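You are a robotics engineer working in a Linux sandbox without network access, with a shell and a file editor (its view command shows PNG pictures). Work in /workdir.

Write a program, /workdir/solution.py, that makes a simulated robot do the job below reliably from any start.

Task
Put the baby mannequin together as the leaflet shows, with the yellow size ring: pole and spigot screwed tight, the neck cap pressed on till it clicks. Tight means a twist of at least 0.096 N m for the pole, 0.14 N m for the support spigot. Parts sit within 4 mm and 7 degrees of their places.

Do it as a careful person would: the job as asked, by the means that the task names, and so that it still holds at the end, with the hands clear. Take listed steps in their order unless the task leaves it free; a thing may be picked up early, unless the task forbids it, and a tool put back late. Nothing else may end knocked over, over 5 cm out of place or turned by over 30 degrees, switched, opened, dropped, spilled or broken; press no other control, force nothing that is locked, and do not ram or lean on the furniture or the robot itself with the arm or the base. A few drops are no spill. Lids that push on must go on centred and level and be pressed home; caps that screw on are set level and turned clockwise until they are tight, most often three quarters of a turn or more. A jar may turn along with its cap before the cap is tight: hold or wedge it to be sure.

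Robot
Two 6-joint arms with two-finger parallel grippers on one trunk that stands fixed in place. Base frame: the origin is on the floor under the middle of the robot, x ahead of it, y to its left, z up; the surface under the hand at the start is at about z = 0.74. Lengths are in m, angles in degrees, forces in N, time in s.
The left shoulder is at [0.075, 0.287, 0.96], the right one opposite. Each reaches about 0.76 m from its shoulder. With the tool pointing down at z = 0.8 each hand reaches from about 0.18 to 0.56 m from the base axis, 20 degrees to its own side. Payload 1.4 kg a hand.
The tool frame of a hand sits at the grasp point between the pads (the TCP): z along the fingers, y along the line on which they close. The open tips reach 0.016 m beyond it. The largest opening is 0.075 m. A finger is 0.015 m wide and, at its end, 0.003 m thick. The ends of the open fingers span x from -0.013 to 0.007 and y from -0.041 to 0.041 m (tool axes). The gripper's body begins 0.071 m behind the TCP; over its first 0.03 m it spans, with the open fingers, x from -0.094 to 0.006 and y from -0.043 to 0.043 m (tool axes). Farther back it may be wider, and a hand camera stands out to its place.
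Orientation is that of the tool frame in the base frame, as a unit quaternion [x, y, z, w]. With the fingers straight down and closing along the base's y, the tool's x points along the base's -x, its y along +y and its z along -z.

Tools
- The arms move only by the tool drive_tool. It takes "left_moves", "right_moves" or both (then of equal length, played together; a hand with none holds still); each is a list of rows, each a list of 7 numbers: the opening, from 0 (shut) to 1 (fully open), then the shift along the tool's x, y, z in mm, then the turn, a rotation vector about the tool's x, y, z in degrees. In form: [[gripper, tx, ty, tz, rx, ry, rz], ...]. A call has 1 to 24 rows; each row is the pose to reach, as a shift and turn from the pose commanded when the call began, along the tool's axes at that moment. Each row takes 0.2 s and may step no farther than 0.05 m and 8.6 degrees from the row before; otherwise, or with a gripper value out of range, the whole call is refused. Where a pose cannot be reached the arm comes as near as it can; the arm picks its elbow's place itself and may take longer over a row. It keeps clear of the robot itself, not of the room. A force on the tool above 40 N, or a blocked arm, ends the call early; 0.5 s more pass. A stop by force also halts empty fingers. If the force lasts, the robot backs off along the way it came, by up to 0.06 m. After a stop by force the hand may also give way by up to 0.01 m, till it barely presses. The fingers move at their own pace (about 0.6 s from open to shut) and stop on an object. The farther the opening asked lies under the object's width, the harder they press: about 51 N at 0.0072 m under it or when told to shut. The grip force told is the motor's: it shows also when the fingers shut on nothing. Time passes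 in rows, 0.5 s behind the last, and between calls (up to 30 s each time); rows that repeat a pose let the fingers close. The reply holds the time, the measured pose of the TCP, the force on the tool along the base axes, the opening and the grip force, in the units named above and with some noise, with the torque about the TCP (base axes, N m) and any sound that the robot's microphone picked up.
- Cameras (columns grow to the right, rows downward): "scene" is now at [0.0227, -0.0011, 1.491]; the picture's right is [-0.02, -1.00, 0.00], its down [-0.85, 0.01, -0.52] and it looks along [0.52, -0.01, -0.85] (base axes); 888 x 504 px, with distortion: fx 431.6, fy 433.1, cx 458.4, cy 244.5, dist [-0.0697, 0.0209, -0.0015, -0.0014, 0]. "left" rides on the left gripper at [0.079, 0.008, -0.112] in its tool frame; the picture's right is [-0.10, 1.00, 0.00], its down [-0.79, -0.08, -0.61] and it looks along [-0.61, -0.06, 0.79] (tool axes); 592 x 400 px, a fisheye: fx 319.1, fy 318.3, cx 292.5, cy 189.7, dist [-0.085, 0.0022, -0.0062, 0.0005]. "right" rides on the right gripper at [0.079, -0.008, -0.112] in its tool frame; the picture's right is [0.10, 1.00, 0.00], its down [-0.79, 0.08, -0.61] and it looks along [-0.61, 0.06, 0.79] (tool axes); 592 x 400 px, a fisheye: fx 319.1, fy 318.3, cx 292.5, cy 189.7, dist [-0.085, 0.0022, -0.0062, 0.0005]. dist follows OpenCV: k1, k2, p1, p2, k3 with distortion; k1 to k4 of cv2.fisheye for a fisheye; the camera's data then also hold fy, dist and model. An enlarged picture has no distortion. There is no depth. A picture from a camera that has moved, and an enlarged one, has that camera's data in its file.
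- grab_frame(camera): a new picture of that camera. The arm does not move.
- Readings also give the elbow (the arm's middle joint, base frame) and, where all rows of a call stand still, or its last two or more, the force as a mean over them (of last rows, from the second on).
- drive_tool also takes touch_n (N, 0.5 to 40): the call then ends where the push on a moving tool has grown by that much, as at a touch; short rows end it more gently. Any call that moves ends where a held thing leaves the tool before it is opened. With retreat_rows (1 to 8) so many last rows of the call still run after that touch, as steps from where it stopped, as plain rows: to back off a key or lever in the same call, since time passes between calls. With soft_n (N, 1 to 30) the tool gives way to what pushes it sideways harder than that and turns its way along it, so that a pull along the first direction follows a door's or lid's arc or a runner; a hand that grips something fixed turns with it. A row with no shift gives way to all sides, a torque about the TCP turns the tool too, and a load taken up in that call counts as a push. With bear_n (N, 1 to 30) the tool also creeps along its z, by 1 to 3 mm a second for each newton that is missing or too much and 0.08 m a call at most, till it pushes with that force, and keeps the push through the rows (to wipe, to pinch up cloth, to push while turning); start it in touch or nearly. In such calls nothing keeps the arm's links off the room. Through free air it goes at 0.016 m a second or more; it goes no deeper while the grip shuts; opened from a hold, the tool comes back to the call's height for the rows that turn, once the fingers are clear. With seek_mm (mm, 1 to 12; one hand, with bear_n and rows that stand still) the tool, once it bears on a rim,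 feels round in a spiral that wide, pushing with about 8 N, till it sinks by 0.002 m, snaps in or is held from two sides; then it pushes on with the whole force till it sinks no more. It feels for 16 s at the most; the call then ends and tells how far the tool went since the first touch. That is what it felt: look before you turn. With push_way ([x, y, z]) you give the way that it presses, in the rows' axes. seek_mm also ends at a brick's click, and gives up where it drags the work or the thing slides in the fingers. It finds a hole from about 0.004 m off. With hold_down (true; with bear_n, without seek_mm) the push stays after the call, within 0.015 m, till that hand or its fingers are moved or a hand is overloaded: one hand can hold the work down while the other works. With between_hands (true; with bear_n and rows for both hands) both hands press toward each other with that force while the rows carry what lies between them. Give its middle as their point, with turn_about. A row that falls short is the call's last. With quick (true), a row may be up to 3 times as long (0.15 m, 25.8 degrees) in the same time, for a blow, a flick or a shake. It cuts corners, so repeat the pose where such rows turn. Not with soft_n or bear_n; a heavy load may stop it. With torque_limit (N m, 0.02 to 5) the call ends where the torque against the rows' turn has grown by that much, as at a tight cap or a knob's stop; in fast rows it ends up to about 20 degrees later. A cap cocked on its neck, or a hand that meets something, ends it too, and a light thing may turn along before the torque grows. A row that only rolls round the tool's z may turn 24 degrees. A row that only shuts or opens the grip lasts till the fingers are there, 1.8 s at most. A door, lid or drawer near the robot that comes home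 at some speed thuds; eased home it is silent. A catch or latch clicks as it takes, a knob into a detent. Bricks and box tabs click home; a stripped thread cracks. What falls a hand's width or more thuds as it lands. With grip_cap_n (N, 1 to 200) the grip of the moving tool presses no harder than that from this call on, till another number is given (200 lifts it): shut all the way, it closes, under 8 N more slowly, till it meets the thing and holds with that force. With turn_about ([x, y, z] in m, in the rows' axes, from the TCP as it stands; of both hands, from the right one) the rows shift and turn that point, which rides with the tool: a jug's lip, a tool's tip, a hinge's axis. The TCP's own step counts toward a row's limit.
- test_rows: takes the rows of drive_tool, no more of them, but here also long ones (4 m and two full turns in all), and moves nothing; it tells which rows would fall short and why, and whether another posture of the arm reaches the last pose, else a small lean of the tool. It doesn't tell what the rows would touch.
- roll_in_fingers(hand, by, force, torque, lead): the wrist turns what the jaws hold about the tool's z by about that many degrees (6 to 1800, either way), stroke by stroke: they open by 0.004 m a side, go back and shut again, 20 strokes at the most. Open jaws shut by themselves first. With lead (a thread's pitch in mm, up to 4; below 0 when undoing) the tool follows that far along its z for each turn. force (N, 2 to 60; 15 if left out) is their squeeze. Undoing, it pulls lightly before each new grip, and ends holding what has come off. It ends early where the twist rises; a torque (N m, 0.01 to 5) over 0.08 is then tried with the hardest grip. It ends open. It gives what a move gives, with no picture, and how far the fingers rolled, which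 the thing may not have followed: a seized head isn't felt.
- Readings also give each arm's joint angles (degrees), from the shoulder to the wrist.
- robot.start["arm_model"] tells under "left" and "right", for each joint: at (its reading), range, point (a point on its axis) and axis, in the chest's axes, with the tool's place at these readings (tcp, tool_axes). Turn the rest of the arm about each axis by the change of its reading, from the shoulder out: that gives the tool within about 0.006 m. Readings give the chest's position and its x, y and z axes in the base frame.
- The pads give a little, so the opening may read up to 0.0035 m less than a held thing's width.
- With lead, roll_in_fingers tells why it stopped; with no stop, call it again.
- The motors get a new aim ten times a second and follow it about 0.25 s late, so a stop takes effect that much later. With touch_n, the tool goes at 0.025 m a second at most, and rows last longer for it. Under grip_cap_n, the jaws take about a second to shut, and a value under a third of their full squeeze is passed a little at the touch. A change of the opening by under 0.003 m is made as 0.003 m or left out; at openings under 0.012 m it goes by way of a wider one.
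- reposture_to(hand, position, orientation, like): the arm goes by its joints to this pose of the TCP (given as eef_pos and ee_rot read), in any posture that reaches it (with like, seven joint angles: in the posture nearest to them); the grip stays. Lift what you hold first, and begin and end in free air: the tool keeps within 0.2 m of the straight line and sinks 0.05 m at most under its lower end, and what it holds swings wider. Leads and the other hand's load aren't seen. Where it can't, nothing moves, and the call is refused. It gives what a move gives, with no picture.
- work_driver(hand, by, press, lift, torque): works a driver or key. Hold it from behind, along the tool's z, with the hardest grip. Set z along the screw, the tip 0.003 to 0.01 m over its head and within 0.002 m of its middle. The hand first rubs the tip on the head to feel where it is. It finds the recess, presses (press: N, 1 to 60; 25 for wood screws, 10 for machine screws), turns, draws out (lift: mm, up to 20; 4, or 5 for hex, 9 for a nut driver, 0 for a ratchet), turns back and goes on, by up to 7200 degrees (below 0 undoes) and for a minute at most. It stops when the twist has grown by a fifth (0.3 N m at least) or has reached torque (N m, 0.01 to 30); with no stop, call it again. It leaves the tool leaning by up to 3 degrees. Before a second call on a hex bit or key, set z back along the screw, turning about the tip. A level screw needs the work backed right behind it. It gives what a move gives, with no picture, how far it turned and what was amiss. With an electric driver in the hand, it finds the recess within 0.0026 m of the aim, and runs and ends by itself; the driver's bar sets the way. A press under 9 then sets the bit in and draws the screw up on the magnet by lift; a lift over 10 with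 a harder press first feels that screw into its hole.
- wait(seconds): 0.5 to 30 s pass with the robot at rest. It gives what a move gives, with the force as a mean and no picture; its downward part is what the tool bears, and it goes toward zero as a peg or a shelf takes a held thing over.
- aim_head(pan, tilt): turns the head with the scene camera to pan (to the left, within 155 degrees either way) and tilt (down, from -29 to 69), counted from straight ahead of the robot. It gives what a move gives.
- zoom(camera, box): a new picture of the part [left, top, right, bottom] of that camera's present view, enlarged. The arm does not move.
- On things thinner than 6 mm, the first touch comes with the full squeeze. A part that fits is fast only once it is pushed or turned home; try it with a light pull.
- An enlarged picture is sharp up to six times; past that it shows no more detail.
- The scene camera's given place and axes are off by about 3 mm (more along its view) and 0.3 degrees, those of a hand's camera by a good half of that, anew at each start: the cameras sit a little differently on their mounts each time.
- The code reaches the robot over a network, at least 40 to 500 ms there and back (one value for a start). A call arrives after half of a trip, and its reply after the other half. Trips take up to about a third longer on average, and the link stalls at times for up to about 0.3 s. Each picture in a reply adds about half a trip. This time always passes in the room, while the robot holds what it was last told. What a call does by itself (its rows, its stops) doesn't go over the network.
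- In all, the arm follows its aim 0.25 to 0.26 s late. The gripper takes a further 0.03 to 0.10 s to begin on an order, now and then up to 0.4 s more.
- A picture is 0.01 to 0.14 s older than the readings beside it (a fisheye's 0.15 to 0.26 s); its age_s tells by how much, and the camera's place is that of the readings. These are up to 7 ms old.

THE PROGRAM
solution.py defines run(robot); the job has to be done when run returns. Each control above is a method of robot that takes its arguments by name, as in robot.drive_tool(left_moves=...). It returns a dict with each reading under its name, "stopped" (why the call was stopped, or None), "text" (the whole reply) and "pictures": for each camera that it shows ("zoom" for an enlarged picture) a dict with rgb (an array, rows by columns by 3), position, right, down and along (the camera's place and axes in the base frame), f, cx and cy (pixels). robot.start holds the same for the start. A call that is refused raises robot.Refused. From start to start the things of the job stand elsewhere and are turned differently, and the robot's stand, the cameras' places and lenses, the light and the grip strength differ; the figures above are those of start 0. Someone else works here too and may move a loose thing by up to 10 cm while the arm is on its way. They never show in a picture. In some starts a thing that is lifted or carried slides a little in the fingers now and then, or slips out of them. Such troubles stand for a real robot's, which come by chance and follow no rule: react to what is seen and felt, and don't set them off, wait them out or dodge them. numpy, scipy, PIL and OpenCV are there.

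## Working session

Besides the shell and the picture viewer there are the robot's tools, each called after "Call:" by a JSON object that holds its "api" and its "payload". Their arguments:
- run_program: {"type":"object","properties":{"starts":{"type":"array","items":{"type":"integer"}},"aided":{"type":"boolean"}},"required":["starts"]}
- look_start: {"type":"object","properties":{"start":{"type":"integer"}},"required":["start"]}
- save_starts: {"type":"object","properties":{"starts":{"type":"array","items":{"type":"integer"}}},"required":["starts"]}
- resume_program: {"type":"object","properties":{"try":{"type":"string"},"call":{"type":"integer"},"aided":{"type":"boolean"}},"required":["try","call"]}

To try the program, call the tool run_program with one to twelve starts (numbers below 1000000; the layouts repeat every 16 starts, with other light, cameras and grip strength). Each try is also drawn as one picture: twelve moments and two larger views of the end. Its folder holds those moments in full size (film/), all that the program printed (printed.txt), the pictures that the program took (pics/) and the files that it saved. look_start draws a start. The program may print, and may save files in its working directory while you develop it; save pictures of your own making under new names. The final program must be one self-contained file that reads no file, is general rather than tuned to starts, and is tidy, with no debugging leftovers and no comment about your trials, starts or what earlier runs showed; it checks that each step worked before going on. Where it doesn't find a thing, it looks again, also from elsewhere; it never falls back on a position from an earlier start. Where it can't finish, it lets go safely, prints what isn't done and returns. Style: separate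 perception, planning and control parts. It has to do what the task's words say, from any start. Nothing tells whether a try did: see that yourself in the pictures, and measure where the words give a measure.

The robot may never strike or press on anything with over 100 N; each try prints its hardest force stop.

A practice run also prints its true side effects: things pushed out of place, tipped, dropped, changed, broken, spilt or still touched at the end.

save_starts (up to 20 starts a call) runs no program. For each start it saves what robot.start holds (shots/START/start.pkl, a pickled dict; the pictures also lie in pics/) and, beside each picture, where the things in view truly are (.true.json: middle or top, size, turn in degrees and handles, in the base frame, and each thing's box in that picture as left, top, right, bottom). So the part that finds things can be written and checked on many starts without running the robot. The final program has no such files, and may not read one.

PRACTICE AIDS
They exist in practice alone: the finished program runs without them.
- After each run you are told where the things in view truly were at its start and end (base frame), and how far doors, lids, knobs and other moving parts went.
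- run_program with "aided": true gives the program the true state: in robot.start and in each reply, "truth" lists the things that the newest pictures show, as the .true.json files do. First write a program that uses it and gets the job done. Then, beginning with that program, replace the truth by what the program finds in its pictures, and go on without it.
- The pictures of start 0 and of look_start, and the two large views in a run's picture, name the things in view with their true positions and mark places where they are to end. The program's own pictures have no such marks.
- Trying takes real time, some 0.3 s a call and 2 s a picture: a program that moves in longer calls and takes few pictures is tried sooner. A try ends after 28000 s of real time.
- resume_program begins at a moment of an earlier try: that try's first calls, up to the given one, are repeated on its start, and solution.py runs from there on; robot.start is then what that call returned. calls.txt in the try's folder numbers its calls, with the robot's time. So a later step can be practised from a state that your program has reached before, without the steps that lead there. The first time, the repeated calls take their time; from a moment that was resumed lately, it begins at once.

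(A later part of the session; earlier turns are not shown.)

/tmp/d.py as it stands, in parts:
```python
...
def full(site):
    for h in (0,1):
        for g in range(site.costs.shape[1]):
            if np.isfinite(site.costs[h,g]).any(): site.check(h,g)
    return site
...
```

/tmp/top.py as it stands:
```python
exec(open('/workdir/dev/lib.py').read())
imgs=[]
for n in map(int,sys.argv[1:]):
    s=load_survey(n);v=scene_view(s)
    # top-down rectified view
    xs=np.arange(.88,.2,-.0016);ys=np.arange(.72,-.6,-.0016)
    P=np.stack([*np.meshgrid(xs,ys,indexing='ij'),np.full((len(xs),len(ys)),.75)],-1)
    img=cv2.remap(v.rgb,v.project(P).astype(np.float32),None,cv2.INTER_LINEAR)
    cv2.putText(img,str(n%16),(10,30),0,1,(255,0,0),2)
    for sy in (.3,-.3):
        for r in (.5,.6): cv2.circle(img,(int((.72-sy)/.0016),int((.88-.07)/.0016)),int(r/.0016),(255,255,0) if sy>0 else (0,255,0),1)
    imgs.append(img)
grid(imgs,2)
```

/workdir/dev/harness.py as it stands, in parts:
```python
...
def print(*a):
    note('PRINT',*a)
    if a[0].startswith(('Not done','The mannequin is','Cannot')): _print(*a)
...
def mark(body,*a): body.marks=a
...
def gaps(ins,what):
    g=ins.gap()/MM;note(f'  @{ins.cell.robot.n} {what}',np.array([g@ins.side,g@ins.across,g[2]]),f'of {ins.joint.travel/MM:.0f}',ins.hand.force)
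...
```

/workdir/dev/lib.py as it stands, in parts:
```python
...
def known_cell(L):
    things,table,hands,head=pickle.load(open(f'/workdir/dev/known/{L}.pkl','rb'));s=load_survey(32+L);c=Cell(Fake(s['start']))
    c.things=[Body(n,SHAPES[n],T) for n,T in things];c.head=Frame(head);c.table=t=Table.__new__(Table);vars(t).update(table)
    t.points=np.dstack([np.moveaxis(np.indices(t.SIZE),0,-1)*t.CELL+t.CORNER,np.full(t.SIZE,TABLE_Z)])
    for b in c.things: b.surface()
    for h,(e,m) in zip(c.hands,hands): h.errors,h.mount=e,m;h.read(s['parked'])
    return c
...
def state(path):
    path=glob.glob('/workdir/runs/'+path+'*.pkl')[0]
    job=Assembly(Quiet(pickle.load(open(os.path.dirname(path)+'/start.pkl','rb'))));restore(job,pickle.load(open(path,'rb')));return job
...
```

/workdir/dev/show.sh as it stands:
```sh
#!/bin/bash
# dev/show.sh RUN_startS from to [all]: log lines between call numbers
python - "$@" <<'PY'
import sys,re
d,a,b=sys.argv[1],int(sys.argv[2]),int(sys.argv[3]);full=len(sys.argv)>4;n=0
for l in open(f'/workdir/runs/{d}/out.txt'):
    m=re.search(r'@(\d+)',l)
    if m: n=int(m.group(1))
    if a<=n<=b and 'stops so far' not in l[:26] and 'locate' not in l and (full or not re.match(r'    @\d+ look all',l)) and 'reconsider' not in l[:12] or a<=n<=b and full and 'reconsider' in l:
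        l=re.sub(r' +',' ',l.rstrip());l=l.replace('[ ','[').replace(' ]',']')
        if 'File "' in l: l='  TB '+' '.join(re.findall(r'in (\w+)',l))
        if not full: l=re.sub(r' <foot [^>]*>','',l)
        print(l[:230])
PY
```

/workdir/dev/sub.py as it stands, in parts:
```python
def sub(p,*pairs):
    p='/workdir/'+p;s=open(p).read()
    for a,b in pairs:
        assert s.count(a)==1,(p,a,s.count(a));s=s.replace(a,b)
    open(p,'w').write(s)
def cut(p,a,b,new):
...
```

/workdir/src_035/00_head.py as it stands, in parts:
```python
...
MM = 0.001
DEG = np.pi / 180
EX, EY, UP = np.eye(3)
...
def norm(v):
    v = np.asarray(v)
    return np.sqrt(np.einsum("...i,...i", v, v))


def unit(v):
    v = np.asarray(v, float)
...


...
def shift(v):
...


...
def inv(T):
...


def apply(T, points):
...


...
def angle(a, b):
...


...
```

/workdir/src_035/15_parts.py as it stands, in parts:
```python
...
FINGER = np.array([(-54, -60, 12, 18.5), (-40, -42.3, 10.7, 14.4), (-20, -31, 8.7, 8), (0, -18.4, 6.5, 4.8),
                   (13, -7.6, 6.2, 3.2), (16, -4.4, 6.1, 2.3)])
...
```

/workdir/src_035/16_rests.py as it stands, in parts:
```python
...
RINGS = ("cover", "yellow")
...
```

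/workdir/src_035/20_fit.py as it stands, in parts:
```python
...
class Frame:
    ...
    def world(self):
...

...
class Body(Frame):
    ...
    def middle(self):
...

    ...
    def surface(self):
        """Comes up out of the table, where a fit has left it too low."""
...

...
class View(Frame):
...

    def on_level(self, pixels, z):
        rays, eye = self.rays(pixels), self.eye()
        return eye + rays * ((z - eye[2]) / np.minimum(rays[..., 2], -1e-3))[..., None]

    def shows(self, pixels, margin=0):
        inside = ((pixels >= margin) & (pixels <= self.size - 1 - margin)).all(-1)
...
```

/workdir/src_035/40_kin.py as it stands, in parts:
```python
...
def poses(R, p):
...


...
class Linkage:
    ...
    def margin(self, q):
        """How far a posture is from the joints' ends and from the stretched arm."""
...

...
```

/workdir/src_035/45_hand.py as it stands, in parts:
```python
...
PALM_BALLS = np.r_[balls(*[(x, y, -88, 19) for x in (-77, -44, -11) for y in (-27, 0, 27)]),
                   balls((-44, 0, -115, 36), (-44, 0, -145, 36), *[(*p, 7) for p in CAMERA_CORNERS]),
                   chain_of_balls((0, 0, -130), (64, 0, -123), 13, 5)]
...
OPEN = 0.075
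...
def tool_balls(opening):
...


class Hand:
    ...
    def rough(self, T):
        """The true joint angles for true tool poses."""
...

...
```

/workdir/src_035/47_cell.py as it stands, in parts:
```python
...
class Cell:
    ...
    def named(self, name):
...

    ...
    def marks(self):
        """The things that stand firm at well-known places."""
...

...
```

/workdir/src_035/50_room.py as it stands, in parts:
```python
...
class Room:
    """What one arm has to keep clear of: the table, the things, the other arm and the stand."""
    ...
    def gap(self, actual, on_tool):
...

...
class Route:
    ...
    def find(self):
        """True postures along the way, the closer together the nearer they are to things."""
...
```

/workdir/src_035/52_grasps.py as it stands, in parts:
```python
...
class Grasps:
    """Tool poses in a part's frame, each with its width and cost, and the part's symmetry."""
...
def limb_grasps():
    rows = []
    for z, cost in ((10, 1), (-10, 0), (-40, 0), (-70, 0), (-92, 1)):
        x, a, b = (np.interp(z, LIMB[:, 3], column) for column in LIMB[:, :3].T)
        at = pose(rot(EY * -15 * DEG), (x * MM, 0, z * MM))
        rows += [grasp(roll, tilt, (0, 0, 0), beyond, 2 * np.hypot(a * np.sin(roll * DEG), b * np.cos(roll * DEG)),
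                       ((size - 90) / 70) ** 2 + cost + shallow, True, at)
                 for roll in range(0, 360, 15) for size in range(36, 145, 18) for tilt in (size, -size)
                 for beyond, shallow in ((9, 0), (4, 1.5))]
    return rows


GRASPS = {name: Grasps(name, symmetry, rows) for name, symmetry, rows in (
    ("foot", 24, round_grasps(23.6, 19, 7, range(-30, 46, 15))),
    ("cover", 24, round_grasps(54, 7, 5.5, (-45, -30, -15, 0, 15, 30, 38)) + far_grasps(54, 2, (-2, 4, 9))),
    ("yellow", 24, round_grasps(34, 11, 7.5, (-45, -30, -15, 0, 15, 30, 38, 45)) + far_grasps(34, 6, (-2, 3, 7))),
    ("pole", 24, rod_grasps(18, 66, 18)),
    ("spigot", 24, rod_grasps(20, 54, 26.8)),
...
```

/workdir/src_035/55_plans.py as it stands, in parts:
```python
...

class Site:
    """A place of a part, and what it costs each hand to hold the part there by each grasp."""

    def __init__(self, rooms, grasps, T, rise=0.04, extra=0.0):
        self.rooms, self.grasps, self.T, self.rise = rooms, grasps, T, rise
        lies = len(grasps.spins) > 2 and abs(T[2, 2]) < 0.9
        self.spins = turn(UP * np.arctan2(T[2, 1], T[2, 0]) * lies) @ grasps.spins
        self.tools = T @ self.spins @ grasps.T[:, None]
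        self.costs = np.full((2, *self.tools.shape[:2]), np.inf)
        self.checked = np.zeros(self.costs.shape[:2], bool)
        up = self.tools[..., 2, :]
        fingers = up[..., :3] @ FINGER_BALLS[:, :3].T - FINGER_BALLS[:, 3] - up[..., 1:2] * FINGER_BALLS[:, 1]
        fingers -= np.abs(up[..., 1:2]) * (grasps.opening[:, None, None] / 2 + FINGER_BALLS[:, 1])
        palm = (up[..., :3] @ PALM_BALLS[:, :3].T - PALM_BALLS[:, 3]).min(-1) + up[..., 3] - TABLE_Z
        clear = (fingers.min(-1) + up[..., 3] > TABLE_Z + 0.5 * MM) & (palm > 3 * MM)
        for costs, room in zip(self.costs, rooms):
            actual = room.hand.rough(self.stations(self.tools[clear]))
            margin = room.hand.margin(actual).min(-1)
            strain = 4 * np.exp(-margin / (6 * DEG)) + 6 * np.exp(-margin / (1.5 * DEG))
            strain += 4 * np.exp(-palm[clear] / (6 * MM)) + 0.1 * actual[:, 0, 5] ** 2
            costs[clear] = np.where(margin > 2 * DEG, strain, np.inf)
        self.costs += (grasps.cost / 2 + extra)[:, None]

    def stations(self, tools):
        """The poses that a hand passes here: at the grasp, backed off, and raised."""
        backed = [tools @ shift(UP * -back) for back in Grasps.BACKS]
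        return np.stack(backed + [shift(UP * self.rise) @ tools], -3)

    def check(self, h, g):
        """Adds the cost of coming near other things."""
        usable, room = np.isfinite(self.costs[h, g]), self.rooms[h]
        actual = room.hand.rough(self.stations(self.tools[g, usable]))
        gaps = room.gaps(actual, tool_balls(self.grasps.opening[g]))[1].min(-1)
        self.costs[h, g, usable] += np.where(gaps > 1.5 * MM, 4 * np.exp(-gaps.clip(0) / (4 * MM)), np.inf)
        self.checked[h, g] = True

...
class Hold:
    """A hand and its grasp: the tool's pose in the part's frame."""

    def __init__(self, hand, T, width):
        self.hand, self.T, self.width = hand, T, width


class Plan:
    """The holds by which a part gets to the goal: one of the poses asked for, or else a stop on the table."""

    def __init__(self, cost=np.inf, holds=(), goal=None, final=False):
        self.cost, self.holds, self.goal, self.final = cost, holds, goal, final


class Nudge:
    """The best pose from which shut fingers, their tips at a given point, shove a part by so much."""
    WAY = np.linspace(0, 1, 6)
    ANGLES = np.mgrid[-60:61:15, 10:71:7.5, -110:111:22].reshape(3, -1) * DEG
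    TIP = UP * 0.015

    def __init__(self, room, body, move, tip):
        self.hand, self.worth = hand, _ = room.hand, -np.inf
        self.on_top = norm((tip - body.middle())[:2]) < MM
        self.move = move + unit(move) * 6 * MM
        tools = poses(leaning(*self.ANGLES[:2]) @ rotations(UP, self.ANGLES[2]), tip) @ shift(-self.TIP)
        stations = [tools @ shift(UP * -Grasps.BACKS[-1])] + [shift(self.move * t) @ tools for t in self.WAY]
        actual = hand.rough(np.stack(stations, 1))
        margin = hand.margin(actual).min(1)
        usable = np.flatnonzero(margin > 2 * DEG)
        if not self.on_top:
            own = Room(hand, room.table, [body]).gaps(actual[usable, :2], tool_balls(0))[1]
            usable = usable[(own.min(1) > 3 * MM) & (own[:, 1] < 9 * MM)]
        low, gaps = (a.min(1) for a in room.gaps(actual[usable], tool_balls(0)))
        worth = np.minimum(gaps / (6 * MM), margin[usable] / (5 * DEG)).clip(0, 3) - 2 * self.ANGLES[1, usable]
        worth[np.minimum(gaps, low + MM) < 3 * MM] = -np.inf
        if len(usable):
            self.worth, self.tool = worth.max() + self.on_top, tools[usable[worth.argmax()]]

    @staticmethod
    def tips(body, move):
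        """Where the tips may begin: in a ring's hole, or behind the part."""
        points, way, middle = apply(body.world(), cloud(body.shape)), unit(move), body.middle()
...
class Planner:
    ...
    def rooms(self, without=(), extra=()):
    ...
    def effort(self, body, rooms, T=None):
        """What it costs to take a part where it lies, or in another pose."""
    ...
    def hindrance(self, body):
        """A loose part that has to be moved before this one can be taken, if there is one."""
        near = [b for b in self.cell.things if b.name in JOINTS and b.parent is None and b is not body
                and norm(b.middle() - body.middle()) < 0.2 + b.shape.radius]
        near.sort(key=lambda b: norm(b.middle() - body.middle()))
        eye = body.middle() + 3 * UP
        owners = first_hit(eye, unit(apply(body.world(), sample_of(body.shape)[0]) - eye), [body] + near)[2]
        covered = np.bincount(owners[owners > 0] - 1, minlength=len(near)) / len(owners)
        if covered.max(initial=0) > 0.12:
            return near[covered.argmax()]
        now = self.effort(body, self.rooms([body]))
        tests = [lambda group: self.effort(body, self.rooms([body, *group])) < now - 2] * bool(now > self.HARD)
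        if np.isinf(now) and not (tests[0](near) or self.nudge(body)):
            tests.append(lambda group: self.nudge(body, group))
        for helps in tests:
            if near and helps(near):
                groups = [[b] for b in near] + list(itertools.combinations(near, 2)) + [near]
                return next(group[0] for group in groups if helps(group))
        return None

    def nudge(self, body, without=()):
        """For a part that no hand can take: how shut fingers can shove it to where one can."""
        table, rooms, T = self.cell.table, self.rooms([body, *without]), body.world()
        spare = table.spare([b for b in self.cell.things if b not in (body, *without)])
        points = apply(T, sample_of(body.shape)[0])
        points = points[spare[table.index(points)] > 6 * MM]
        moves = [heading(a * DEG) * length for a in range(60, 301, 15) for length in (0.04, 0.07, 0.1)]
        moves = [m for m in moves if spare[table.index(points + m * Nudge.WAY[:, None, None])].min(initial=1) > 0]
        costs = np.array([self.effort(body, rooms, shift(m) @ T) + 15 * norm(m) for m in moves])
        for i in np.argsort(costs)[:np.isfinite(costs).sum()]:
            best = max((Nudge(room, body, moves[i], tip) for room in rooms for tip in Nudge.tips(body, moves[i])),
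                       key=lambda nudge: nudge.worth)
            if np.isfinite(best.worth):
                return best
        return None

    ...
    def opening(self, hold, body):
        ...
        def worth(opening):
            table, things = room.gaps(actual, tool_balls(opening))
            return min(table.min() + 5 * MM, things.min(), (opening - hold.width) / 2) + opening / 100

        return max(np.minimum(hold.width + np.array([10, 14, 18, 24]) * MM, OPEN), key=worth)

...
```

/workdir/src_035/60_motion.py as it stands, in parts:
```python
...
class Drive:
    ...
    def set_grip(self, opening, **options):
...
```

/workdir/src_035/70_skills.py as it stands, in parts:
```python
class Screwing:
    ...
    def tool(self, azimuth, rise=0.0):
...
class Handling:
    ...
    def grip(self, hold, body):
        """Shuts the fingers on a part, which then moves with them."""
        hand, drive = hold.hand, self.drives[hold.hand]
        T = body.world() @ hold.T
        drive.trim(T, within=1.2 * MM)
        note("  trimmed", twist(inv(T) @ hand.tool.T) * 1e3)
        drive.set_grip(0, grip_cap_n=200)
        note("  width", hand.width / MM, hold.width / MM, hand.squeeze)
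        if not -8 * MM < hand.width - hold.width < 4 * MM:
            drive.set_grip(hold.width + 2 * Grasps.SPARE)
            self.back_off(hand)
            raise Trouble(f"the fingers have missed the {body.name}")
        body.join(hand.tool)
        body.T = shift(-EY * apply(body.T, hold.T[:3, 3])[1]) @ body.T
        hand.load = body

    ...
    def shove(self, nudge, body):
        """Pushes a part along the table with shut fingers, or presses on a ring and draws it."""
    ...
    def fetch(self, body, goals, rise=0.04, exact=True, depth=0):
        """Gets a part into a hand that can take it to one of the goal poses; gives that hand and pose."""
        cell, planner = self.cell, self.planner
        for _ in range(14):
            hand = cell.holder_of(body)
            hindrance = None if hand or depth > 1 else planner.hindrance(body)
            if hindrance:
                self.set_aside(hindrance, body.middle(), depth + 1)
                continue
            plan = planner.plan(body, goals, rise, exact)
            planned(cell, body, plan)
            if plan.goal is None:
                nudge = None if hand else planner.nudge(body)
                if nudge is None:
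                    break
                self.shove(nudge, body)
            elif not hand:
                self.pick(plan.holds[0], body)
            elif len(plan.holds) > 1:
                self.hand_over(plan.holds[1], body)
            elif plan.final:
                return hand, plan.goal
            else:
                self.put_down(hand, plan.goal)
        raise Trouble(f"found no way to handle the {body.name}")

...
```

View /tmp/a.png

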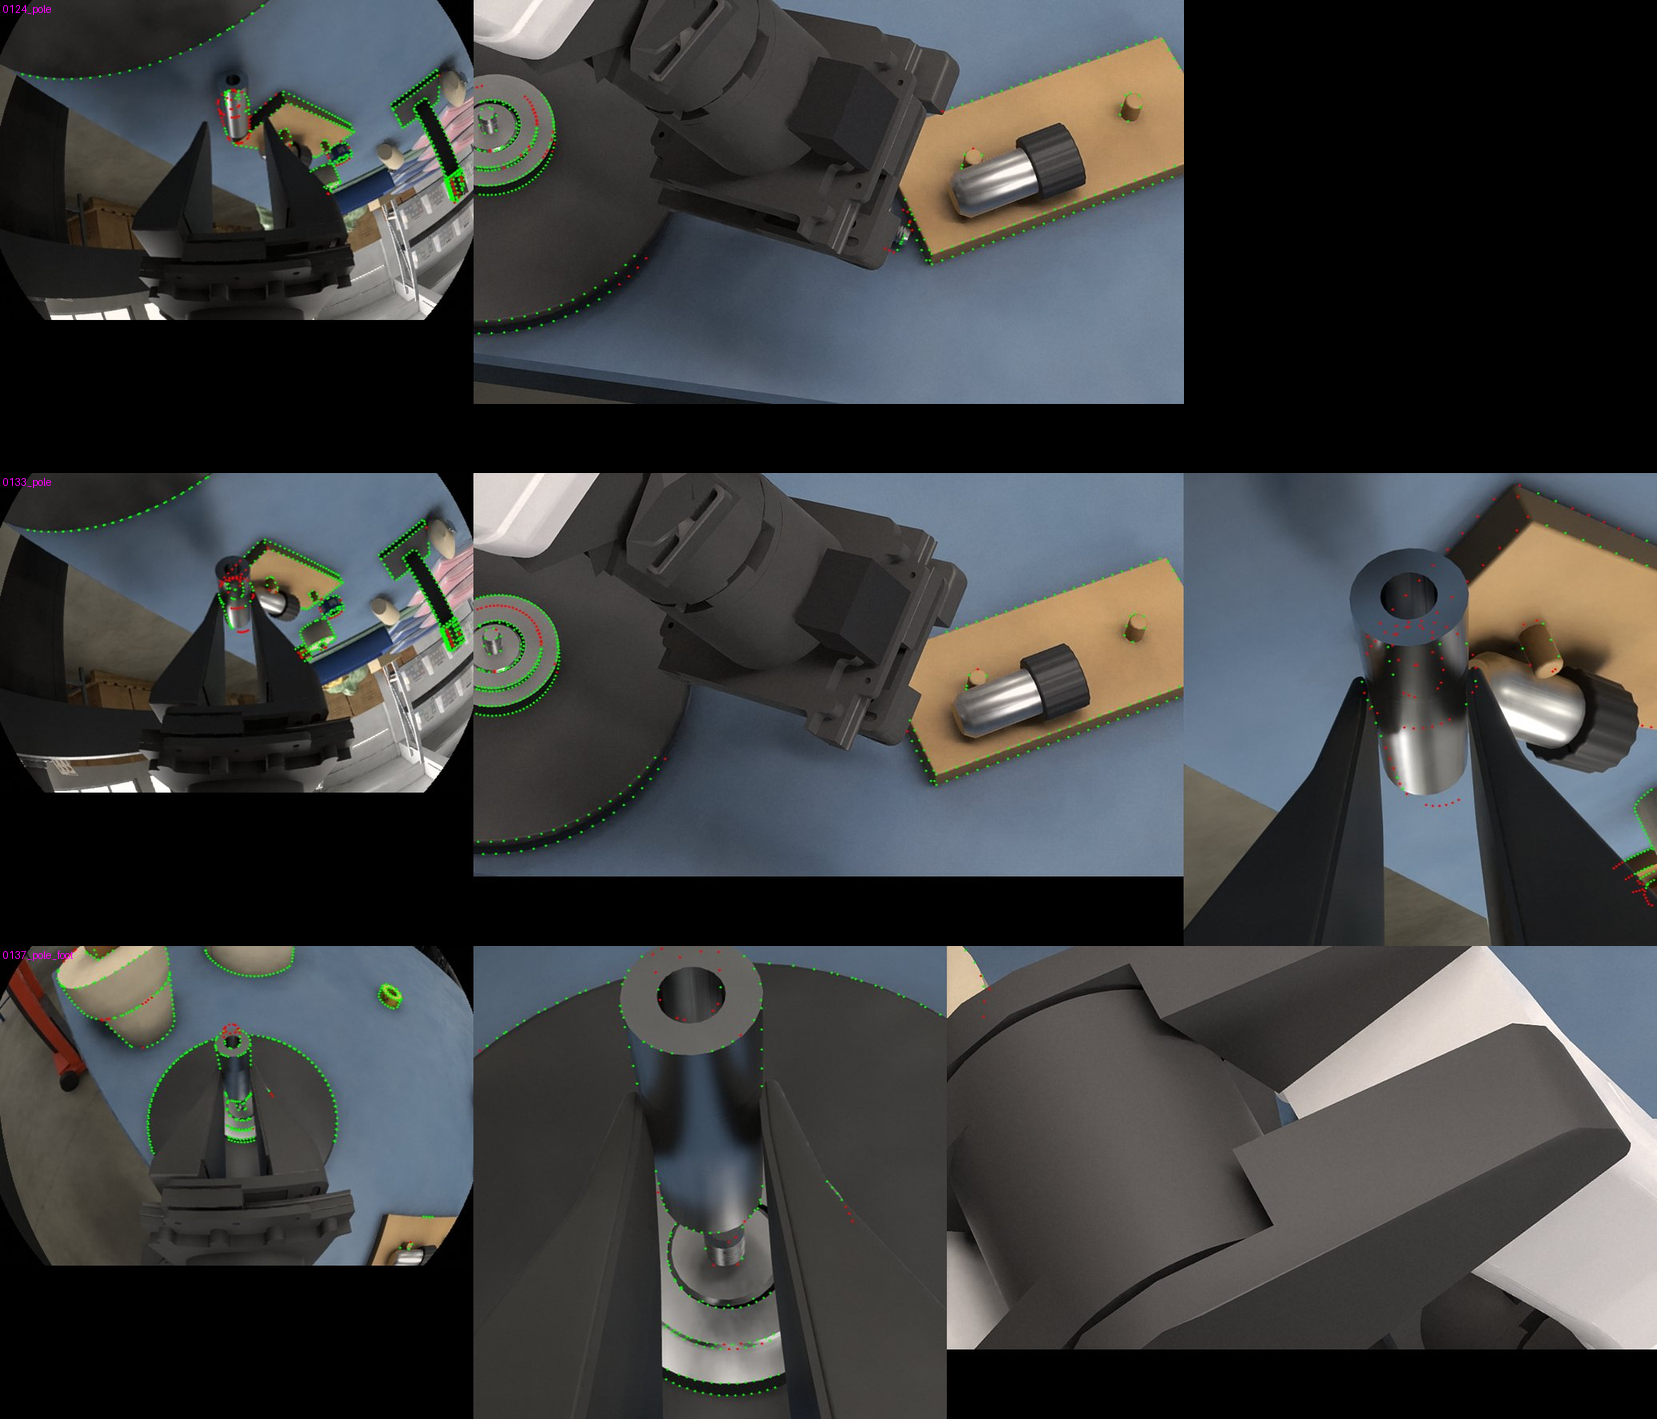

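```bash
cd /workdir && cat dev/sub.py && cat > /tmp/e1.py <<'EOF'
import sys;sys.path.insert(0,'/workdir/dev')
from sub import *
sub('src/52_grasps.py',("for z, cost in ((10, 1), (-10, 0),","for z, cost in ((19, 2), (10, 1), (-10, 0),"))
sub('src/55_plans.py',
('''    """A hand and its grasp: the tool's pose in the part's frame."""

    def __init__(self, hand, T, width):
        self.hand, self.T, self.width = hand, T, width
''','''    """A hand and its grasp: the tool's pose in the part's frame."""

    def __init__(self, hand, T, width):
        self.hand, self.T, self.width = hand, T, width
        self.span, self.shut = width, T


class Makeshift(Hold):
    """The best grasp for a part that lies awkwardly; the part may turn a little as the fingers shut on it."""

    def __init__(self, room, body, tried):
        self.hand, self.room, self.body, self.cost = room.hand, room, body, np.inf
        self.tried = np.array([inv(body.world()) @ T for T in tried]).reshape(-1, 4, 4)
        self.own = Room(room.hand, room.table, [body])
        self.points, faces = body.shape.surface(1500)
        self.normals = body.shape.normals[faces]
        random, grasps = np.random.default_rng(len(tried)), GRASPS[body.name]
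        tools = (grasps.spins @ grasps.T[:, None]).reshape(-1, 4, 4)
        for size, count in ((1, 40000), (0.6, 6000), (0.4, 2000), (0.25, 1500), (0.15, 1500)):
            turns = Rotation.from_rotvec(random.normal(0, 14 * DEG * size, (count, 3))).as_matrix()
            tools = random.choice(tools, count) @ poses(turns, random.normal(0, 5 * MM * size, (count, 3)))
            tools = tools[self.margins(tools) > 0][:2500]
            if not len(tools):
                break
            tools = self.choose(tools)

    def postures(self, tools):
        return self.hand.rough(stations(self.body.world() @ tools))

    def margins(self, tools):
        return self.hand.margin(self.postures(tools)).min(1)

    def contacts(self, tools):
        """Where each finger first meets the part, the normal there, and how far in from the finger's rim that is."""
        local = (self.points - tools[:, None, :3, 3]).astype(np.float32) @ tools[:, :3, :3].astype(np.float32)
        x, y, z = np.moveaxis(local, -1, 0)
        heights, low, high = FINGER[:, :3].T * MM
        inside = np.min([x - np.interp(z, heights, low), np.interp(z, heights, high) - x, heights[-1] - z], 0)
        first = np.stack([np.where(inside > 0, side * y + 0.08 * inside, -1).argmax(1) for side in (1, -1)], 1)
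        rows = np.arange(len(tools))[:, None]
        return local[rows, first], self.normals[first] @ tools[:, :3, :3], inside[rows, first]

    def choose(self, tools):
        """Takes the best of these tool poses if it will do, and gives the most promising ones."""
        points, normals, _ = self.contacts(tools)
        span, across = (points[:, 0] - points[:, 1])[:, 1], unit(normals[:, 0] - normals[:, 1])
        tools = tools @ poses(np.eye(3), EY * points.mean(1))
        turns, middles = Rotation.from_rotvec(np.cross(EY, across)).as_matrix(), points.mean(1) * (1, 0, 1)
        shut = tools @ poses(turns, middles - np.einsum("kij,kj->ki", turns, middles))
        points, normals, inside = self.contacts(shut)
        flaws = np.c_[norm(across - EY) / (25 * DEG), norm(normals - [EY, -EY]).max(1) / (17 * DEG),
                      2 - inside.min(1) / (3 * MM), (span + Grasps.SPARE - OPEN) / (3 * MM) + 1,
                      norm((points[:, 0] - points[:, 1]) * (1, 0, 1)) / (10 * MM),
                      norm(points.mean(1)) / (22 * MM), 1.4 - self.margins(tools) / (5 * DEG)].clip(0)
        best = np.argsort((flaws ** 2).sum(1))[:500]
        flaws = np.c_[flaws[best], [self.crowding(tools[k], span[k]) for k in best]]
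        costs = (flaws ** 2).sum(1) + 10 * (flaws - 1).clip(0).sum(1)
        costs += (np.abs(tools[best, None] - self.tried).max((2, 3)) < 0.15).sum(1)
        sound = np.where(flaws.max(1) < 1, costs, np.inf)
        if sound.min() < self.cost:
            k, self.cost = best[sound.argmin()], sound.min()
            self.T, self.shut, self.span = tools[k], shut[k], span[k]
            self.width = (points[k, 0] - points[k, 1])[1]
            mark(self, flaws[sound.argmin()])
        return tools[best[np.argsort(costs)[:40]]]

    def crowding(self, tool, span):
        """How near the open fingers come to the table, the things and the part itself; 1 is too near."""
        actual, balls = self.postures(tool[None])[0], tool_balls(span + Grasps.SPARE)
        if np.isnan(actual).any():
            return np.full(3, 9.0)
        low, things = self.room.gaps(actual, balls)
        own = self.own.gaps(actual[:-1], balls)[1]
        return (1 - np.array([low.min() - 0.5 * MM, things.min() - 2 * MM, own.min() - MM]) / (5 * MM)).clip(0)
'''),
('''class Site:
''','''def stations(tools, rise=0.04):
    """The poses that a hand passes at a place: at the grasp, backed off, and raised."""
    backed = [tools @ shift(UP * -back) for back in Grasps.BACKS]
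    return np.stack(backed + [shift(UP * rise) @ tools], -3)


class Site:
'''),
('''    def stations(self, tools):
        """The poses that a hand passes here: at the grasp, backed off, and raised."""
        backed = [tools @ shift(UP * -back) for back in Grasps.BACKS]
        return np.stack(backed + [shift(UP * self.rise) @ tools], -3)

''',''),
("self.stations(self.tools[clear])","stations(self.tools[clear], rise)"),
("self.stations(self.tools[g, usable])","stations(self.tools[g, usable], self.rise)"),
('''        if np.isinf(now) and not (tests[0](near) or self.nudge(body)):
            tests.append(lambda group: self.nudge(body, group))
        for helps in tests:
            if near and helps(near):
''','''        tests += [functools.partial(find, body) for find in self.last_resorts(body) if np.isinf(now)]
        for helps in tests:
            if helps([]):
                break
            if near and helps(near):
'''),
('''    def nudge(self, body, without=()):
''','''    def last_resorts(self, body):
        """The ways to deal with a part that none of its usual grasps can take, the safer one first."""
        return (self.nudge, self.makeshift) if body.name in RINGS else (self.makeshift, self.nudge)

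    def makeshift(self, body, without=()):
        holds = [Makeshift(room, body, [T for hand, T in self.tried if hand is room.hand])
                 for room in self.rooms([body, *without])]
        return min([hold for hold in holds if np.isfinite(hold.cost)], key=lambda hold: hold.cost, default=None)

    def nudge(self, body, without=()):
'''),
('''            return min(table.min() + 5 * MM, things.min(), (opening - hold.width) / 2) + opening / 100

        return max(np.minimum(hold.width + np''','''            return min(table.min() + 5 * MM, things.min(), (opening - hold.span) / 2) + opening / 100

        return max(np.minimum(hold.span + np'''))
sub('src/70_skills.py',
('''                nudge = None if hand else planner.nudge(body)
                if nudge is None:
                    break
                self.shove(nudge, body)
''','''                way = None if hand else next(filter(None, (find(body) for find in planner.last_resorts(body))), None)
                if way is None:
                    break
                (self.pick if isinstance(way, Hold) else self.shove)(way, body)
'''),
('''        body.T = shift(-EY * apply(body.T, hold.T[:3, 3])[1]) @ body.T
''','''        body.T = body.T @ hold.T @ inv(hold.shut)
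        body.T = shift(-EY * apply(body.T, hold.shut[:3, 3])[1]) @ body.T
'''),
("drive.set_grip(hold.width + 2 * Grasps.SPARE)","drive.set_grip(hold.span + 2 * Grasps.SPARE)"))
sub('src/20_fit.py',('''    def on_level(self, pixels, z):
        rays, eye = self.rays(pixels), self.eye()
        return eye + rays * ((z - eye[2]) / np.minimum(rays[..., 2], -1e-3))[..., None]

''',''))
EOF
python /tmp/e1.py; cat > dev/mstest.py <<'EOF'
import sys;sys.path.insert(0,'/workdir/dev')
from lib import *
def show(job,b,without=()):
    pl=job.planner;print(b.name,(b.middle()*1e3).astype(int),'tilt',int(angle(b.world()[:3,2],UP)/DEG),'effort',pl.effort(b,pl.rooms([b,*without])))
    for room in pl.rooms([b,*without]):
        t=time.time();m=Makeshift(room,b,[])
        if np.isinf(m.cost): print('  ',room.hand.name,'none',round(time.time()-t,1));continue
        W=b.world()@m.T
        print('  ',room.hand.name,'cost %.1f'%m.cost,'w %.1f span %.1f'%(m.width/MM,m.span/MM),'at',(apply(m.T,UP*.008)/MM).round(),'tilt %.0f'%(angle(W[:3,2],-UP)/DEG),'yslope %.0f'%(np.arcsin(W[2,1])/DEG),m.marks[0].round(2),round(time.time()-t,1),'s')
if __name__=='__main__':
    job=state('035_start88/state_0880');show(job,[b for b in job.cell.named('arm') if b.parent is None][0])
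    job=state('035_start94/state_0278');show(job,job.cell.named('spigot')[0])
    job=state('035_start86/state_0970');show(job,[b for b in job.cell.named('arm') if b.parent is None][0])
EOF
export OMP_NUM_THREADS=1 OPENBLAS_NUM_THREADS=1; python dev/mstest.py; cat /tmp/h1.txt /tmp/h2.txt
```

```text
def sub(p,*pairs):
    p='/workdir/'+p;s=open(p).read()
    for a,b in pairs:
        assert s.count(a)==1,(p,a,s.count(a));s=s.replace(a,b)
    open(p,'w').write(s)
def cut(p,a,b,new):
    p='/workdir/'+p;s=open(p).read();assert s.count(a)==1,(a,s.count(a));i=s.index(a);j=s.index(b,i) if b else len(s);open(p,'w').write(s[:i]+new+s[j:])
arm [ 702 -269  812] tilt 3 effort inf
   left none 0.3
   right cost 0.2 w 40.9 span 41.4 at [ 47.   5. -58.] tilt 54 yslope 21 [0.14 0.21 0.08 0.   0.1  0.03 0.   0.01 0.18 0.23] 32.7 s
spigot [668 -44 753] tilt 92 effort inf
   left none 25.9
   right none 28.2
arm [ 688 -122  764] tilt 91 effort inf
   left none 33.8
   right none 28.5
```

```bash
cd /workdir && cat > /tmp/e1.py <<'EOF'
import sys;sys.path.insert(0,'/workdir/dev')
from sub import *
sub('src/55_plans.py',
("flaws = np.c_[flaws[best], [self.crowding(tools[k], span[k]) for k in best]]","flaws = np.c_[flaws[best], self.crowding(tools[best], span[best])]"),
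("        return tools[best[np.argsort(costs)[:40]]]","        mark(self.room, flaws[costs.argmin()], len(tools))\n        return tools[best[np.argsort(costs)[:40]]]"))
cut('src/55_plans.py','    def crowding(','class Plan:','''    def crowding(self, tools, spans):
        """How near the open fingers come to the table, the things and the part itself; 1 is too near."""
        openings, gaps = np.ceil((spans + Grasps.SPARE) / (3 * MM)) * 3 * MM, np.zeros((len(tools), 3))
        for opening in np.unique(openings):
            actual, balls = np.nan_to_num(self.postures(tools[openings == opening])), tool_balls(opening)
            found = [*self.room.gaps(actual, balls), self.own.gaps(actual[:, :-1], balls)[1]]
            gaps[openings == opening] = np.transpose([gap.min(1) for gap in found])
        return (1 - (gaps / MM - (0.5, 2, 1)) / 5).clip(0)


''')
EOF
python /tmp/e1.py; sed -i "s/print('  ',room.hand.name,'none',round(time.time()-t,1))/print('  ',room.hand.name,'none',getattr(room,'marks',0),round(time.time()-t,1))/" dev/mstest.py; sleep 240; cat /tmp/h1.txt /tmp/h2.txt; export OMP_NUM_THREADS=1 OPENBLAS_NUM_THREADS=1; python dev/mstest.py; python dev/brute.py
```

```text
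035_start81 140 140
035_start87 146 146
arm [ 702 -269  812] tilt 3 effort inf
   left none 0 0.3
   right cost 0.2 w 40.9 span 41.9 at [ 47.   2. -56.] tilt 54 yslope 21 [0.2  0.21 0.   0.   0.1  0.17 0.08 0.   0.17 0.  ] 20.3 s
spigot [668 -44 753] tilt 92 effort inf
   left none (array([0.168, 0.   , 0.   , 0.   , 0.097, 0.443, 0.038, 1.63 , 2.59 , 0.206]), 1409) 20.0
   right none (array([0.237, 0.001, 0.   , 0.   , 0.129, 0.429, 0.   , 1.167, 2.552, 0.03 ]), 1408) 21.8
arm [ 688 -122  764] tilt 91 effort inf
   left none (array([0.258, 0.527, 1.021, 0.   , 0.077, 0.582, 0.   , 1.019, 1.449, 0.103]), 1491) 27.6
   right none (array([0.148, 0.158, 0.189, 0.   , 0.333, 0.471, 0.   , 0.934, 1.488, 0.432]), 1498) 23.6
Still running in the background as job /tmp/bash_jobs.1000/7d72e5b179c0 (pid 11968).
```

```bash
cd /workdir; cat /tmp/bash_jobs.1000/7d72e5b179c0/stdout | tail -50 | cut -c1-170; cat /tmp/h1.txt /tmp/h2.txt; ps aux | grep python | grep -v grep | cut -c1-150
```

```text
035_start81 140 140
035_start87 146 146
arm [ 702 -269  812] tilt 3 effort inf
   left none 0 0.3
   right cost 0.2 w 40.9 span 41.9 at [ 47.   2. -56.] tilt 54 yslope 21 [0.2  0.21 0.   0.   0.1  0.17 0.08 0.   0.17 0.  ] 20.3 s
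spigot [668 -44 753] tilt 92 effort inf
   left none (array([0.168, 0.   , 0.   , 0.   , 0.097, 0.443, 0.038, 1.63 , 2.59 , 0.206]), 1409) 20.0
   right none (array([0.237, 0.001, 0.   , 0.   , 0.129, 0.429, 0.   , 1.167, 2.552, 0.03 ]), 1408) 21.8
arm [ 688 -122  764] tilt 91 effort inf
   left none (array([0.258, 0.527, 1.021, 0.   , 0.077, 0.582, 0.   , 1.019, 1.449, 0.103]), 1491) 27.6
   right none (array([0.148, 0.158, 0.189, 0.   , 0.333, 0.471, 0.   , 0.934, 1.488, 0.432]), 1498) 23.6
[[ 0.83   0.555 -0.048  0.669]
 [-0.554  0.832  0.033 -0.247]
 [ 0.058 -0.001  0.998  0.844]
 [ 0.     0.     0.     1.   ]]
left r 0.843 reach 0 table 0 room 0 all 0
right r 0.632 reach 18222 table 15417 room 1167 all 430
  pt (29, 0, 17) az -12 tilt 40 roll -2 depth 6 margin 7 gap 4.3 own 10.1 mis 0 toaxis 37 y in part [-0.45  0.89  0.  ]
  pt (31, 0, 0) az -14 tilt 67 roll 1 depth 12 margin 34 gap 3.8 own 9.5 mis 3 toaxis 64 y in part [-0.39  0.92  0.05]
  pt (27, 0, 25) az -12 tilt 39 roll 6 depth 10 margin 4 gap 2.6 own 9.8 mis 5 toaxis 36 y in part [-0.35  0.93  0.09]
  pt (27, 0, 25) az -18 tilt 43 roll -13 depth 4 margin 8 gap 6.9 own 10.7 mis 7 toaxis 40 y in part [-0.49  0.86 -0.13]
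  pt (31, 0, 0) az -13 tilt 68 roll 9 depth 10 margin 34 gap 3.8 own 7.9 mis 9 toaxis 65 y in part [-0.35  0.92  0.16]
  pt (27, 0, 25) az -8 tilt 47 roll -19 depth 10 margin 18 gap 10.0 own 11.5 mis 12 toaxis 44 y in part [-0.67  0.71 -0.2 ]
  pt (29, 0, 17) az -6 tilt 79 roll 13 depth 7 margin 30 gap 6.2 own 6.6 mis 14 toaxis 76 y in part [-0.46  0.85  0.25]
  pt (29, 0, 17) az 10 tilt 49 roll 22 depth 4 margin 19 gap 6.3 own 3.4 mis 18 toaxis 47 y in part [-0.5   0.81  0.31]
  pt (27, 0, 25) az -34 tilt 54 roll -29 depth 8 margin 14 gap 3.5 own 6.4 mis 22 toaxis 51 y in part [-0.36  0.86 -0.37]
  pt (31, 0, 0) az 4 tilt 51 roll 31 depth 12 margin 24 gap 1.9 own 2.9 mis 24 toaxis 48 y in part [-0.31  0.86  0.41]
  pt (27, 0, 25) az -25 tilt 66 roll -33 depth 8 margin 28 gap 1.9 own 4.4 mis 28 toaxis 63 y in part [-0.42  0.78 -0.47]
  pt (31, 0, 0) az -23 tilt 46 roll -55 depth 8 margin 13 gap 3.3 own 7.8 mis 33 toaxis 43 y in part [-0.73  0.42 -0.54]
[[-0.48  -0.87   0.114  0.665]
 [ 0.01   0.124  0.992 -0.071]
 [-0.877  0.477 -0.051  0.754]
 [ 0.     0.     0.     1.   ]]
left r 0.7 reach 10452 table 32 room 13 all 0
right r 0.665 reach 15355 table 203 room 2 all 2
  pt (0, 0, 10) az 44 tilt 55 roll -9 depth 12 margin 6 gap 2.7 own 10.1 mis 13 toaxis 144 y in part [0.56 0.8  0.22]
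  pt (0, 0, 20) az 43 tilt 54 roll -6 depth 12 margin 4 gap 4.1 own 7.4 mis 15 toaxis 143 y in part [0.53 0.81 0.25]
left r 0.7 reach 10452 table 32 room 31 all 1
  pt (0, 0, 10) az -14 tilt 54 roll 14 depth 11 margin 3 gap 9.5 own 1.6 mis 42 toaxis 62 y in part [-0.54 -0.51  0.67]
right r 0.665 reach 15355 table 203 room 10 all 2
  pt (0, 0, 10) az 44 tilt 55 roll -9 depth 12 margin 6 gap 2.7 own 10.1 mis 13 toaxis 144 y in part [0.56 0.8  0.22]
  pt (0, 0, 20) az 43 tilt 54 roll -6 depth 12 margin 4 gap 4.1 own 7.4 mis 15 toaxis 143 y in part [0.53 0.81 0.25]
035_start81 140 140
035_start82 149 149
035_start83 132 132
035_start84 141 141
035_start86 174 174
035_start87 146 146
035_start88 arm2 diverged in recover 1017
035_start88 117 117
035_start89 131 131
```

```bash
cd /workdir && cat > /tmp/e1.py <<'EOF'
import sys;sys.path.insert(0,'/workdir/dev')
from sub import *
sub('src/55_plans.py',
('''        for size, count in ((1, 40000), (0.6, 6000), (0.4, 2000), (0.25, 1500), (0.15, 1500)):
            turns = Rotation.from_rotvec(random.normal(0, 14 * DEG * size, (count, 3))).as_matrix()
            tools = random.choice(tools, count) @ poses(turns, random.normal(0, 5 * MM * size, (count, 3)))
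            tools = tools[self.margins(tools) > 0][:2500]
            if not len(tools):
                break
            tools = self.choose(tools)
''','''        for size, count in ((1, 100000), (0.5, 4000), (0.3, 2500), (0.2, 1500), (0.12, 1500), (0.08, 1000)):
            turns = Rotation.from_rotvec(random.normal(0, 14 * DEG * size, (count, 3))).as_matrix()
            tools = random.choice(tools, count) @ poses(turns, random.normal(0, 6 * MM * size, (count, 3)))
            tools = self.sift(tools)[:1500]
            if not len(tools):
                break
            tools = self.choose(tools)
'''),
('''    def contacts(self, tools):
''','''    def sift(self, tools):
        """Those poses that are within reach, and at which the arm and the palm are about clear."""
        tools = tools[self.hand.margin(self.hand.rough(self.body.world() @ tools)) > 0]
        tools = tools[self.margins(tools) > 0][:20000]
        return tools[self.room.gap(self.hand.rough(self.body.world() @ tools), PALM_BALLS) > -2 * MM]

    def contacts(self, tools):
'''),
("[:500]","[:400]"))
EOF
python /tmp/e1.py; export OMP_NUM_THREADS=1 OPENBLAS_NUM_THREADS=1; python dev/mstest.py; tail -2 /tmp/h2.txt
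```

```text
arm [ 702 -269  812] tilt 3 effort inf
   left none 0 0.2
   right cost 0.1 w 40.9 span 41.8 at [ 47.   3. -56.] tilt 54 yslope 21 [0.17 0.21 0.   0.   0.1  0.11 0.09 0.08 0.18 0.  ] 21.1 s
spigot [668 -44 753] tilt 92 effort inf
   left cost 0.3 w 53.7 span 56.3 at [-2.  4. 27.] tilt 55 yslope -4 [0.46 0.   0.   0.   0.21 0.3  0.   0.05 0.03 0.  ] 16.4 s
   right cost 0.4 w 53.7 span 55.7 at [-4.  5. 27.] tilt 57 yslope -0 [0.46 0.   0.   0.   0.21 0.36 0.   0.   0.14 0.16] 18.1 s
arm [ 688 -122  764] tilt 91 effort inf
   left none (array([0.231, 0.527, 0.949, 0.   , 0.077, 0.579, 0.   , 0.461, 1.463, 0.15 ]), 857) 23.4
   right none (array([0.579, 0.167, 0.17 , 0.   , 0.321, 0.481, 0.   , 0.57 , 1.347, 0.279]), 921) 25.2
035_start94 spigot1 diverged in recover 566
035_start94 75 75
```

```bash
cd /workdir; export OMP_NUM_THREADS=1 OPENBLAS_NUM_THREADS=1; cat dev/top.py; python dev/top.py 6 8 14 2; dev/show.sh 035_start86 970 1060 | cut -c1-200
```

```text
import sys;sys.path.insert(0,'/workdir/dev')
from lib import *
COL={CREAM:(240,220,190),WOOD:(170,110,50),YELLOW:(240,210,0),BLUE:(40,80,230),BOARD:(200,160,100),BLACK:(20,20,20),STEEL:(120,120,140),PAPER:(255,255,255),OTHER:(255,0,255)}
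def top(c,k=620,extra=()):
    img=np.full((int(.72*k),int(1.3*k),3),185,np.uint8);px=lambda P:np.c_[(.68-P[...,1].ravel())*k,(.92-P[...,0].ravel())*k]
    t=c.table;P=t.points[(t.inside<0)|t.clutter];U=px(P).astype(int)
    for u in U: cv2.rectangle(img,tuple(u-1),tuple(u+1),(110,130,110),-1)
    fs=[(apply(b.world(),q),m) for b in list(c.things)+list(extra) for q,m in zip(b.shape.quads,b.shape.material)]
    for q,m in sorted(fs,key=lambda f:f[0][:,2].mean()): cv2.fillConvexPoly(img,(px(q)*16).astype(np.int32),[int(x*(.75+.25*abs(unit(np.cross(q[2]-q[0],q[3]-q[1]))[2]))) for x in COL[m]],cv2.LINE_AA,4)
    for h in c.hands:
        for r in (.6,.7): cv2.circle(img,tuple(px(h.base()[:3,3])[0].astype(int)),int(r*k),(255,0,0),1,cv2.LINE_AA)
    return img
if __name__=='__main__':
    imgs=[]
    for L in map(int,sys.argv[1:]):
        i=top(known_cell(L));cv2.putText(i,str(L),(5,25),0,.9,(0,0,0),2);imgs.append(i)
    grid(imgs,2)
 align 0.75 [0.75]
 seat True 2.18 1.57 <arm [400 261 997] y88 t3 err [0.4 -2.2 1.5] t2> <chest [396 149 1046] y88 t0 err [-0. -2. 0.4] t0>
===== arm2 @970 sim 1812 real 2824 cpu 223
plan arm @977 cpu236 inf [] False False
 @995 look DENIED all 0.62 r0.7 arm [0.68, 0.25] n32 d18.6/11.9 <arm [703 -104 761] y-109 t77 err [-8.8 5. 3.5] t91>
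 @995 look* all 0.65 r0.5 arm [0.77, 0.42] n46 d28.9/13.9 <arm [703 -104 761] y-109 t77 err [0.5 -1.3 2.6] t91>
plan arm @995 cpu256 inf [] False False
 @1013 look DENIED all 0.59 r2.3 arm [0.88, 0.25] n23 d24.5/22.6 <arm [703 -96 761] y-100 t77 err [-16.2 10.3 4.8] t108>
 @1013 look* all 0.62 r2.3 arm [0.39, 0.41] n35 d27.5/14.1 <arm [703 -96 761] y-100 t77 err [-8.3 1.1 5.3] t91>
plan arm @1013 cpu285 inf [] False False
 @1017 look DENIED all 0.63 r1.9 arm [0.28, 0.71] n18 d1.3/0.3 <arm [703 -96 761] y-100 t77 err [-7.5 1. 4.4] t91>
 @1017 look* all 0.69 r1.9 arm [0.64, 0.8] n35 d13.6/19.3 <arm [703 -96 761] y-100 t77 err [2.4 -2.1 -0.3] t81>
PRINT The arm: a pose is out of reach.
  TB line np solve
===== trouble @1026 sim 1981 real 3069 cpu 308
===== arm2 @1030 sim 1997 real 3082 cpu 311
 @1035 look DENIED all 0.10 arm [0.1] n7 d3.6/2.2 <arm [709 -89 761] y-101 t77 err [-2.2 -7.7 0.5] t81>
 @1035 look* all 0.84 arm [0.84] n56 d5.9/11.0 <arm [709 -89 761] y-101 t77 err [-1.8 -1.5 3.2] t78>
plan arm @1035 cpu313 9.63 ['r w49 t40', 'l w40 t145'] True [393 70 1032]
 trimmed [1.57 -2.27 -0.98 7.03 10.28 1.19]
 width 47.3 48.98 59.8
plan arm @1057 cpu321 6.05 ['r w49 t40', 'l w40 t144'] True [393 70 1032]
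```

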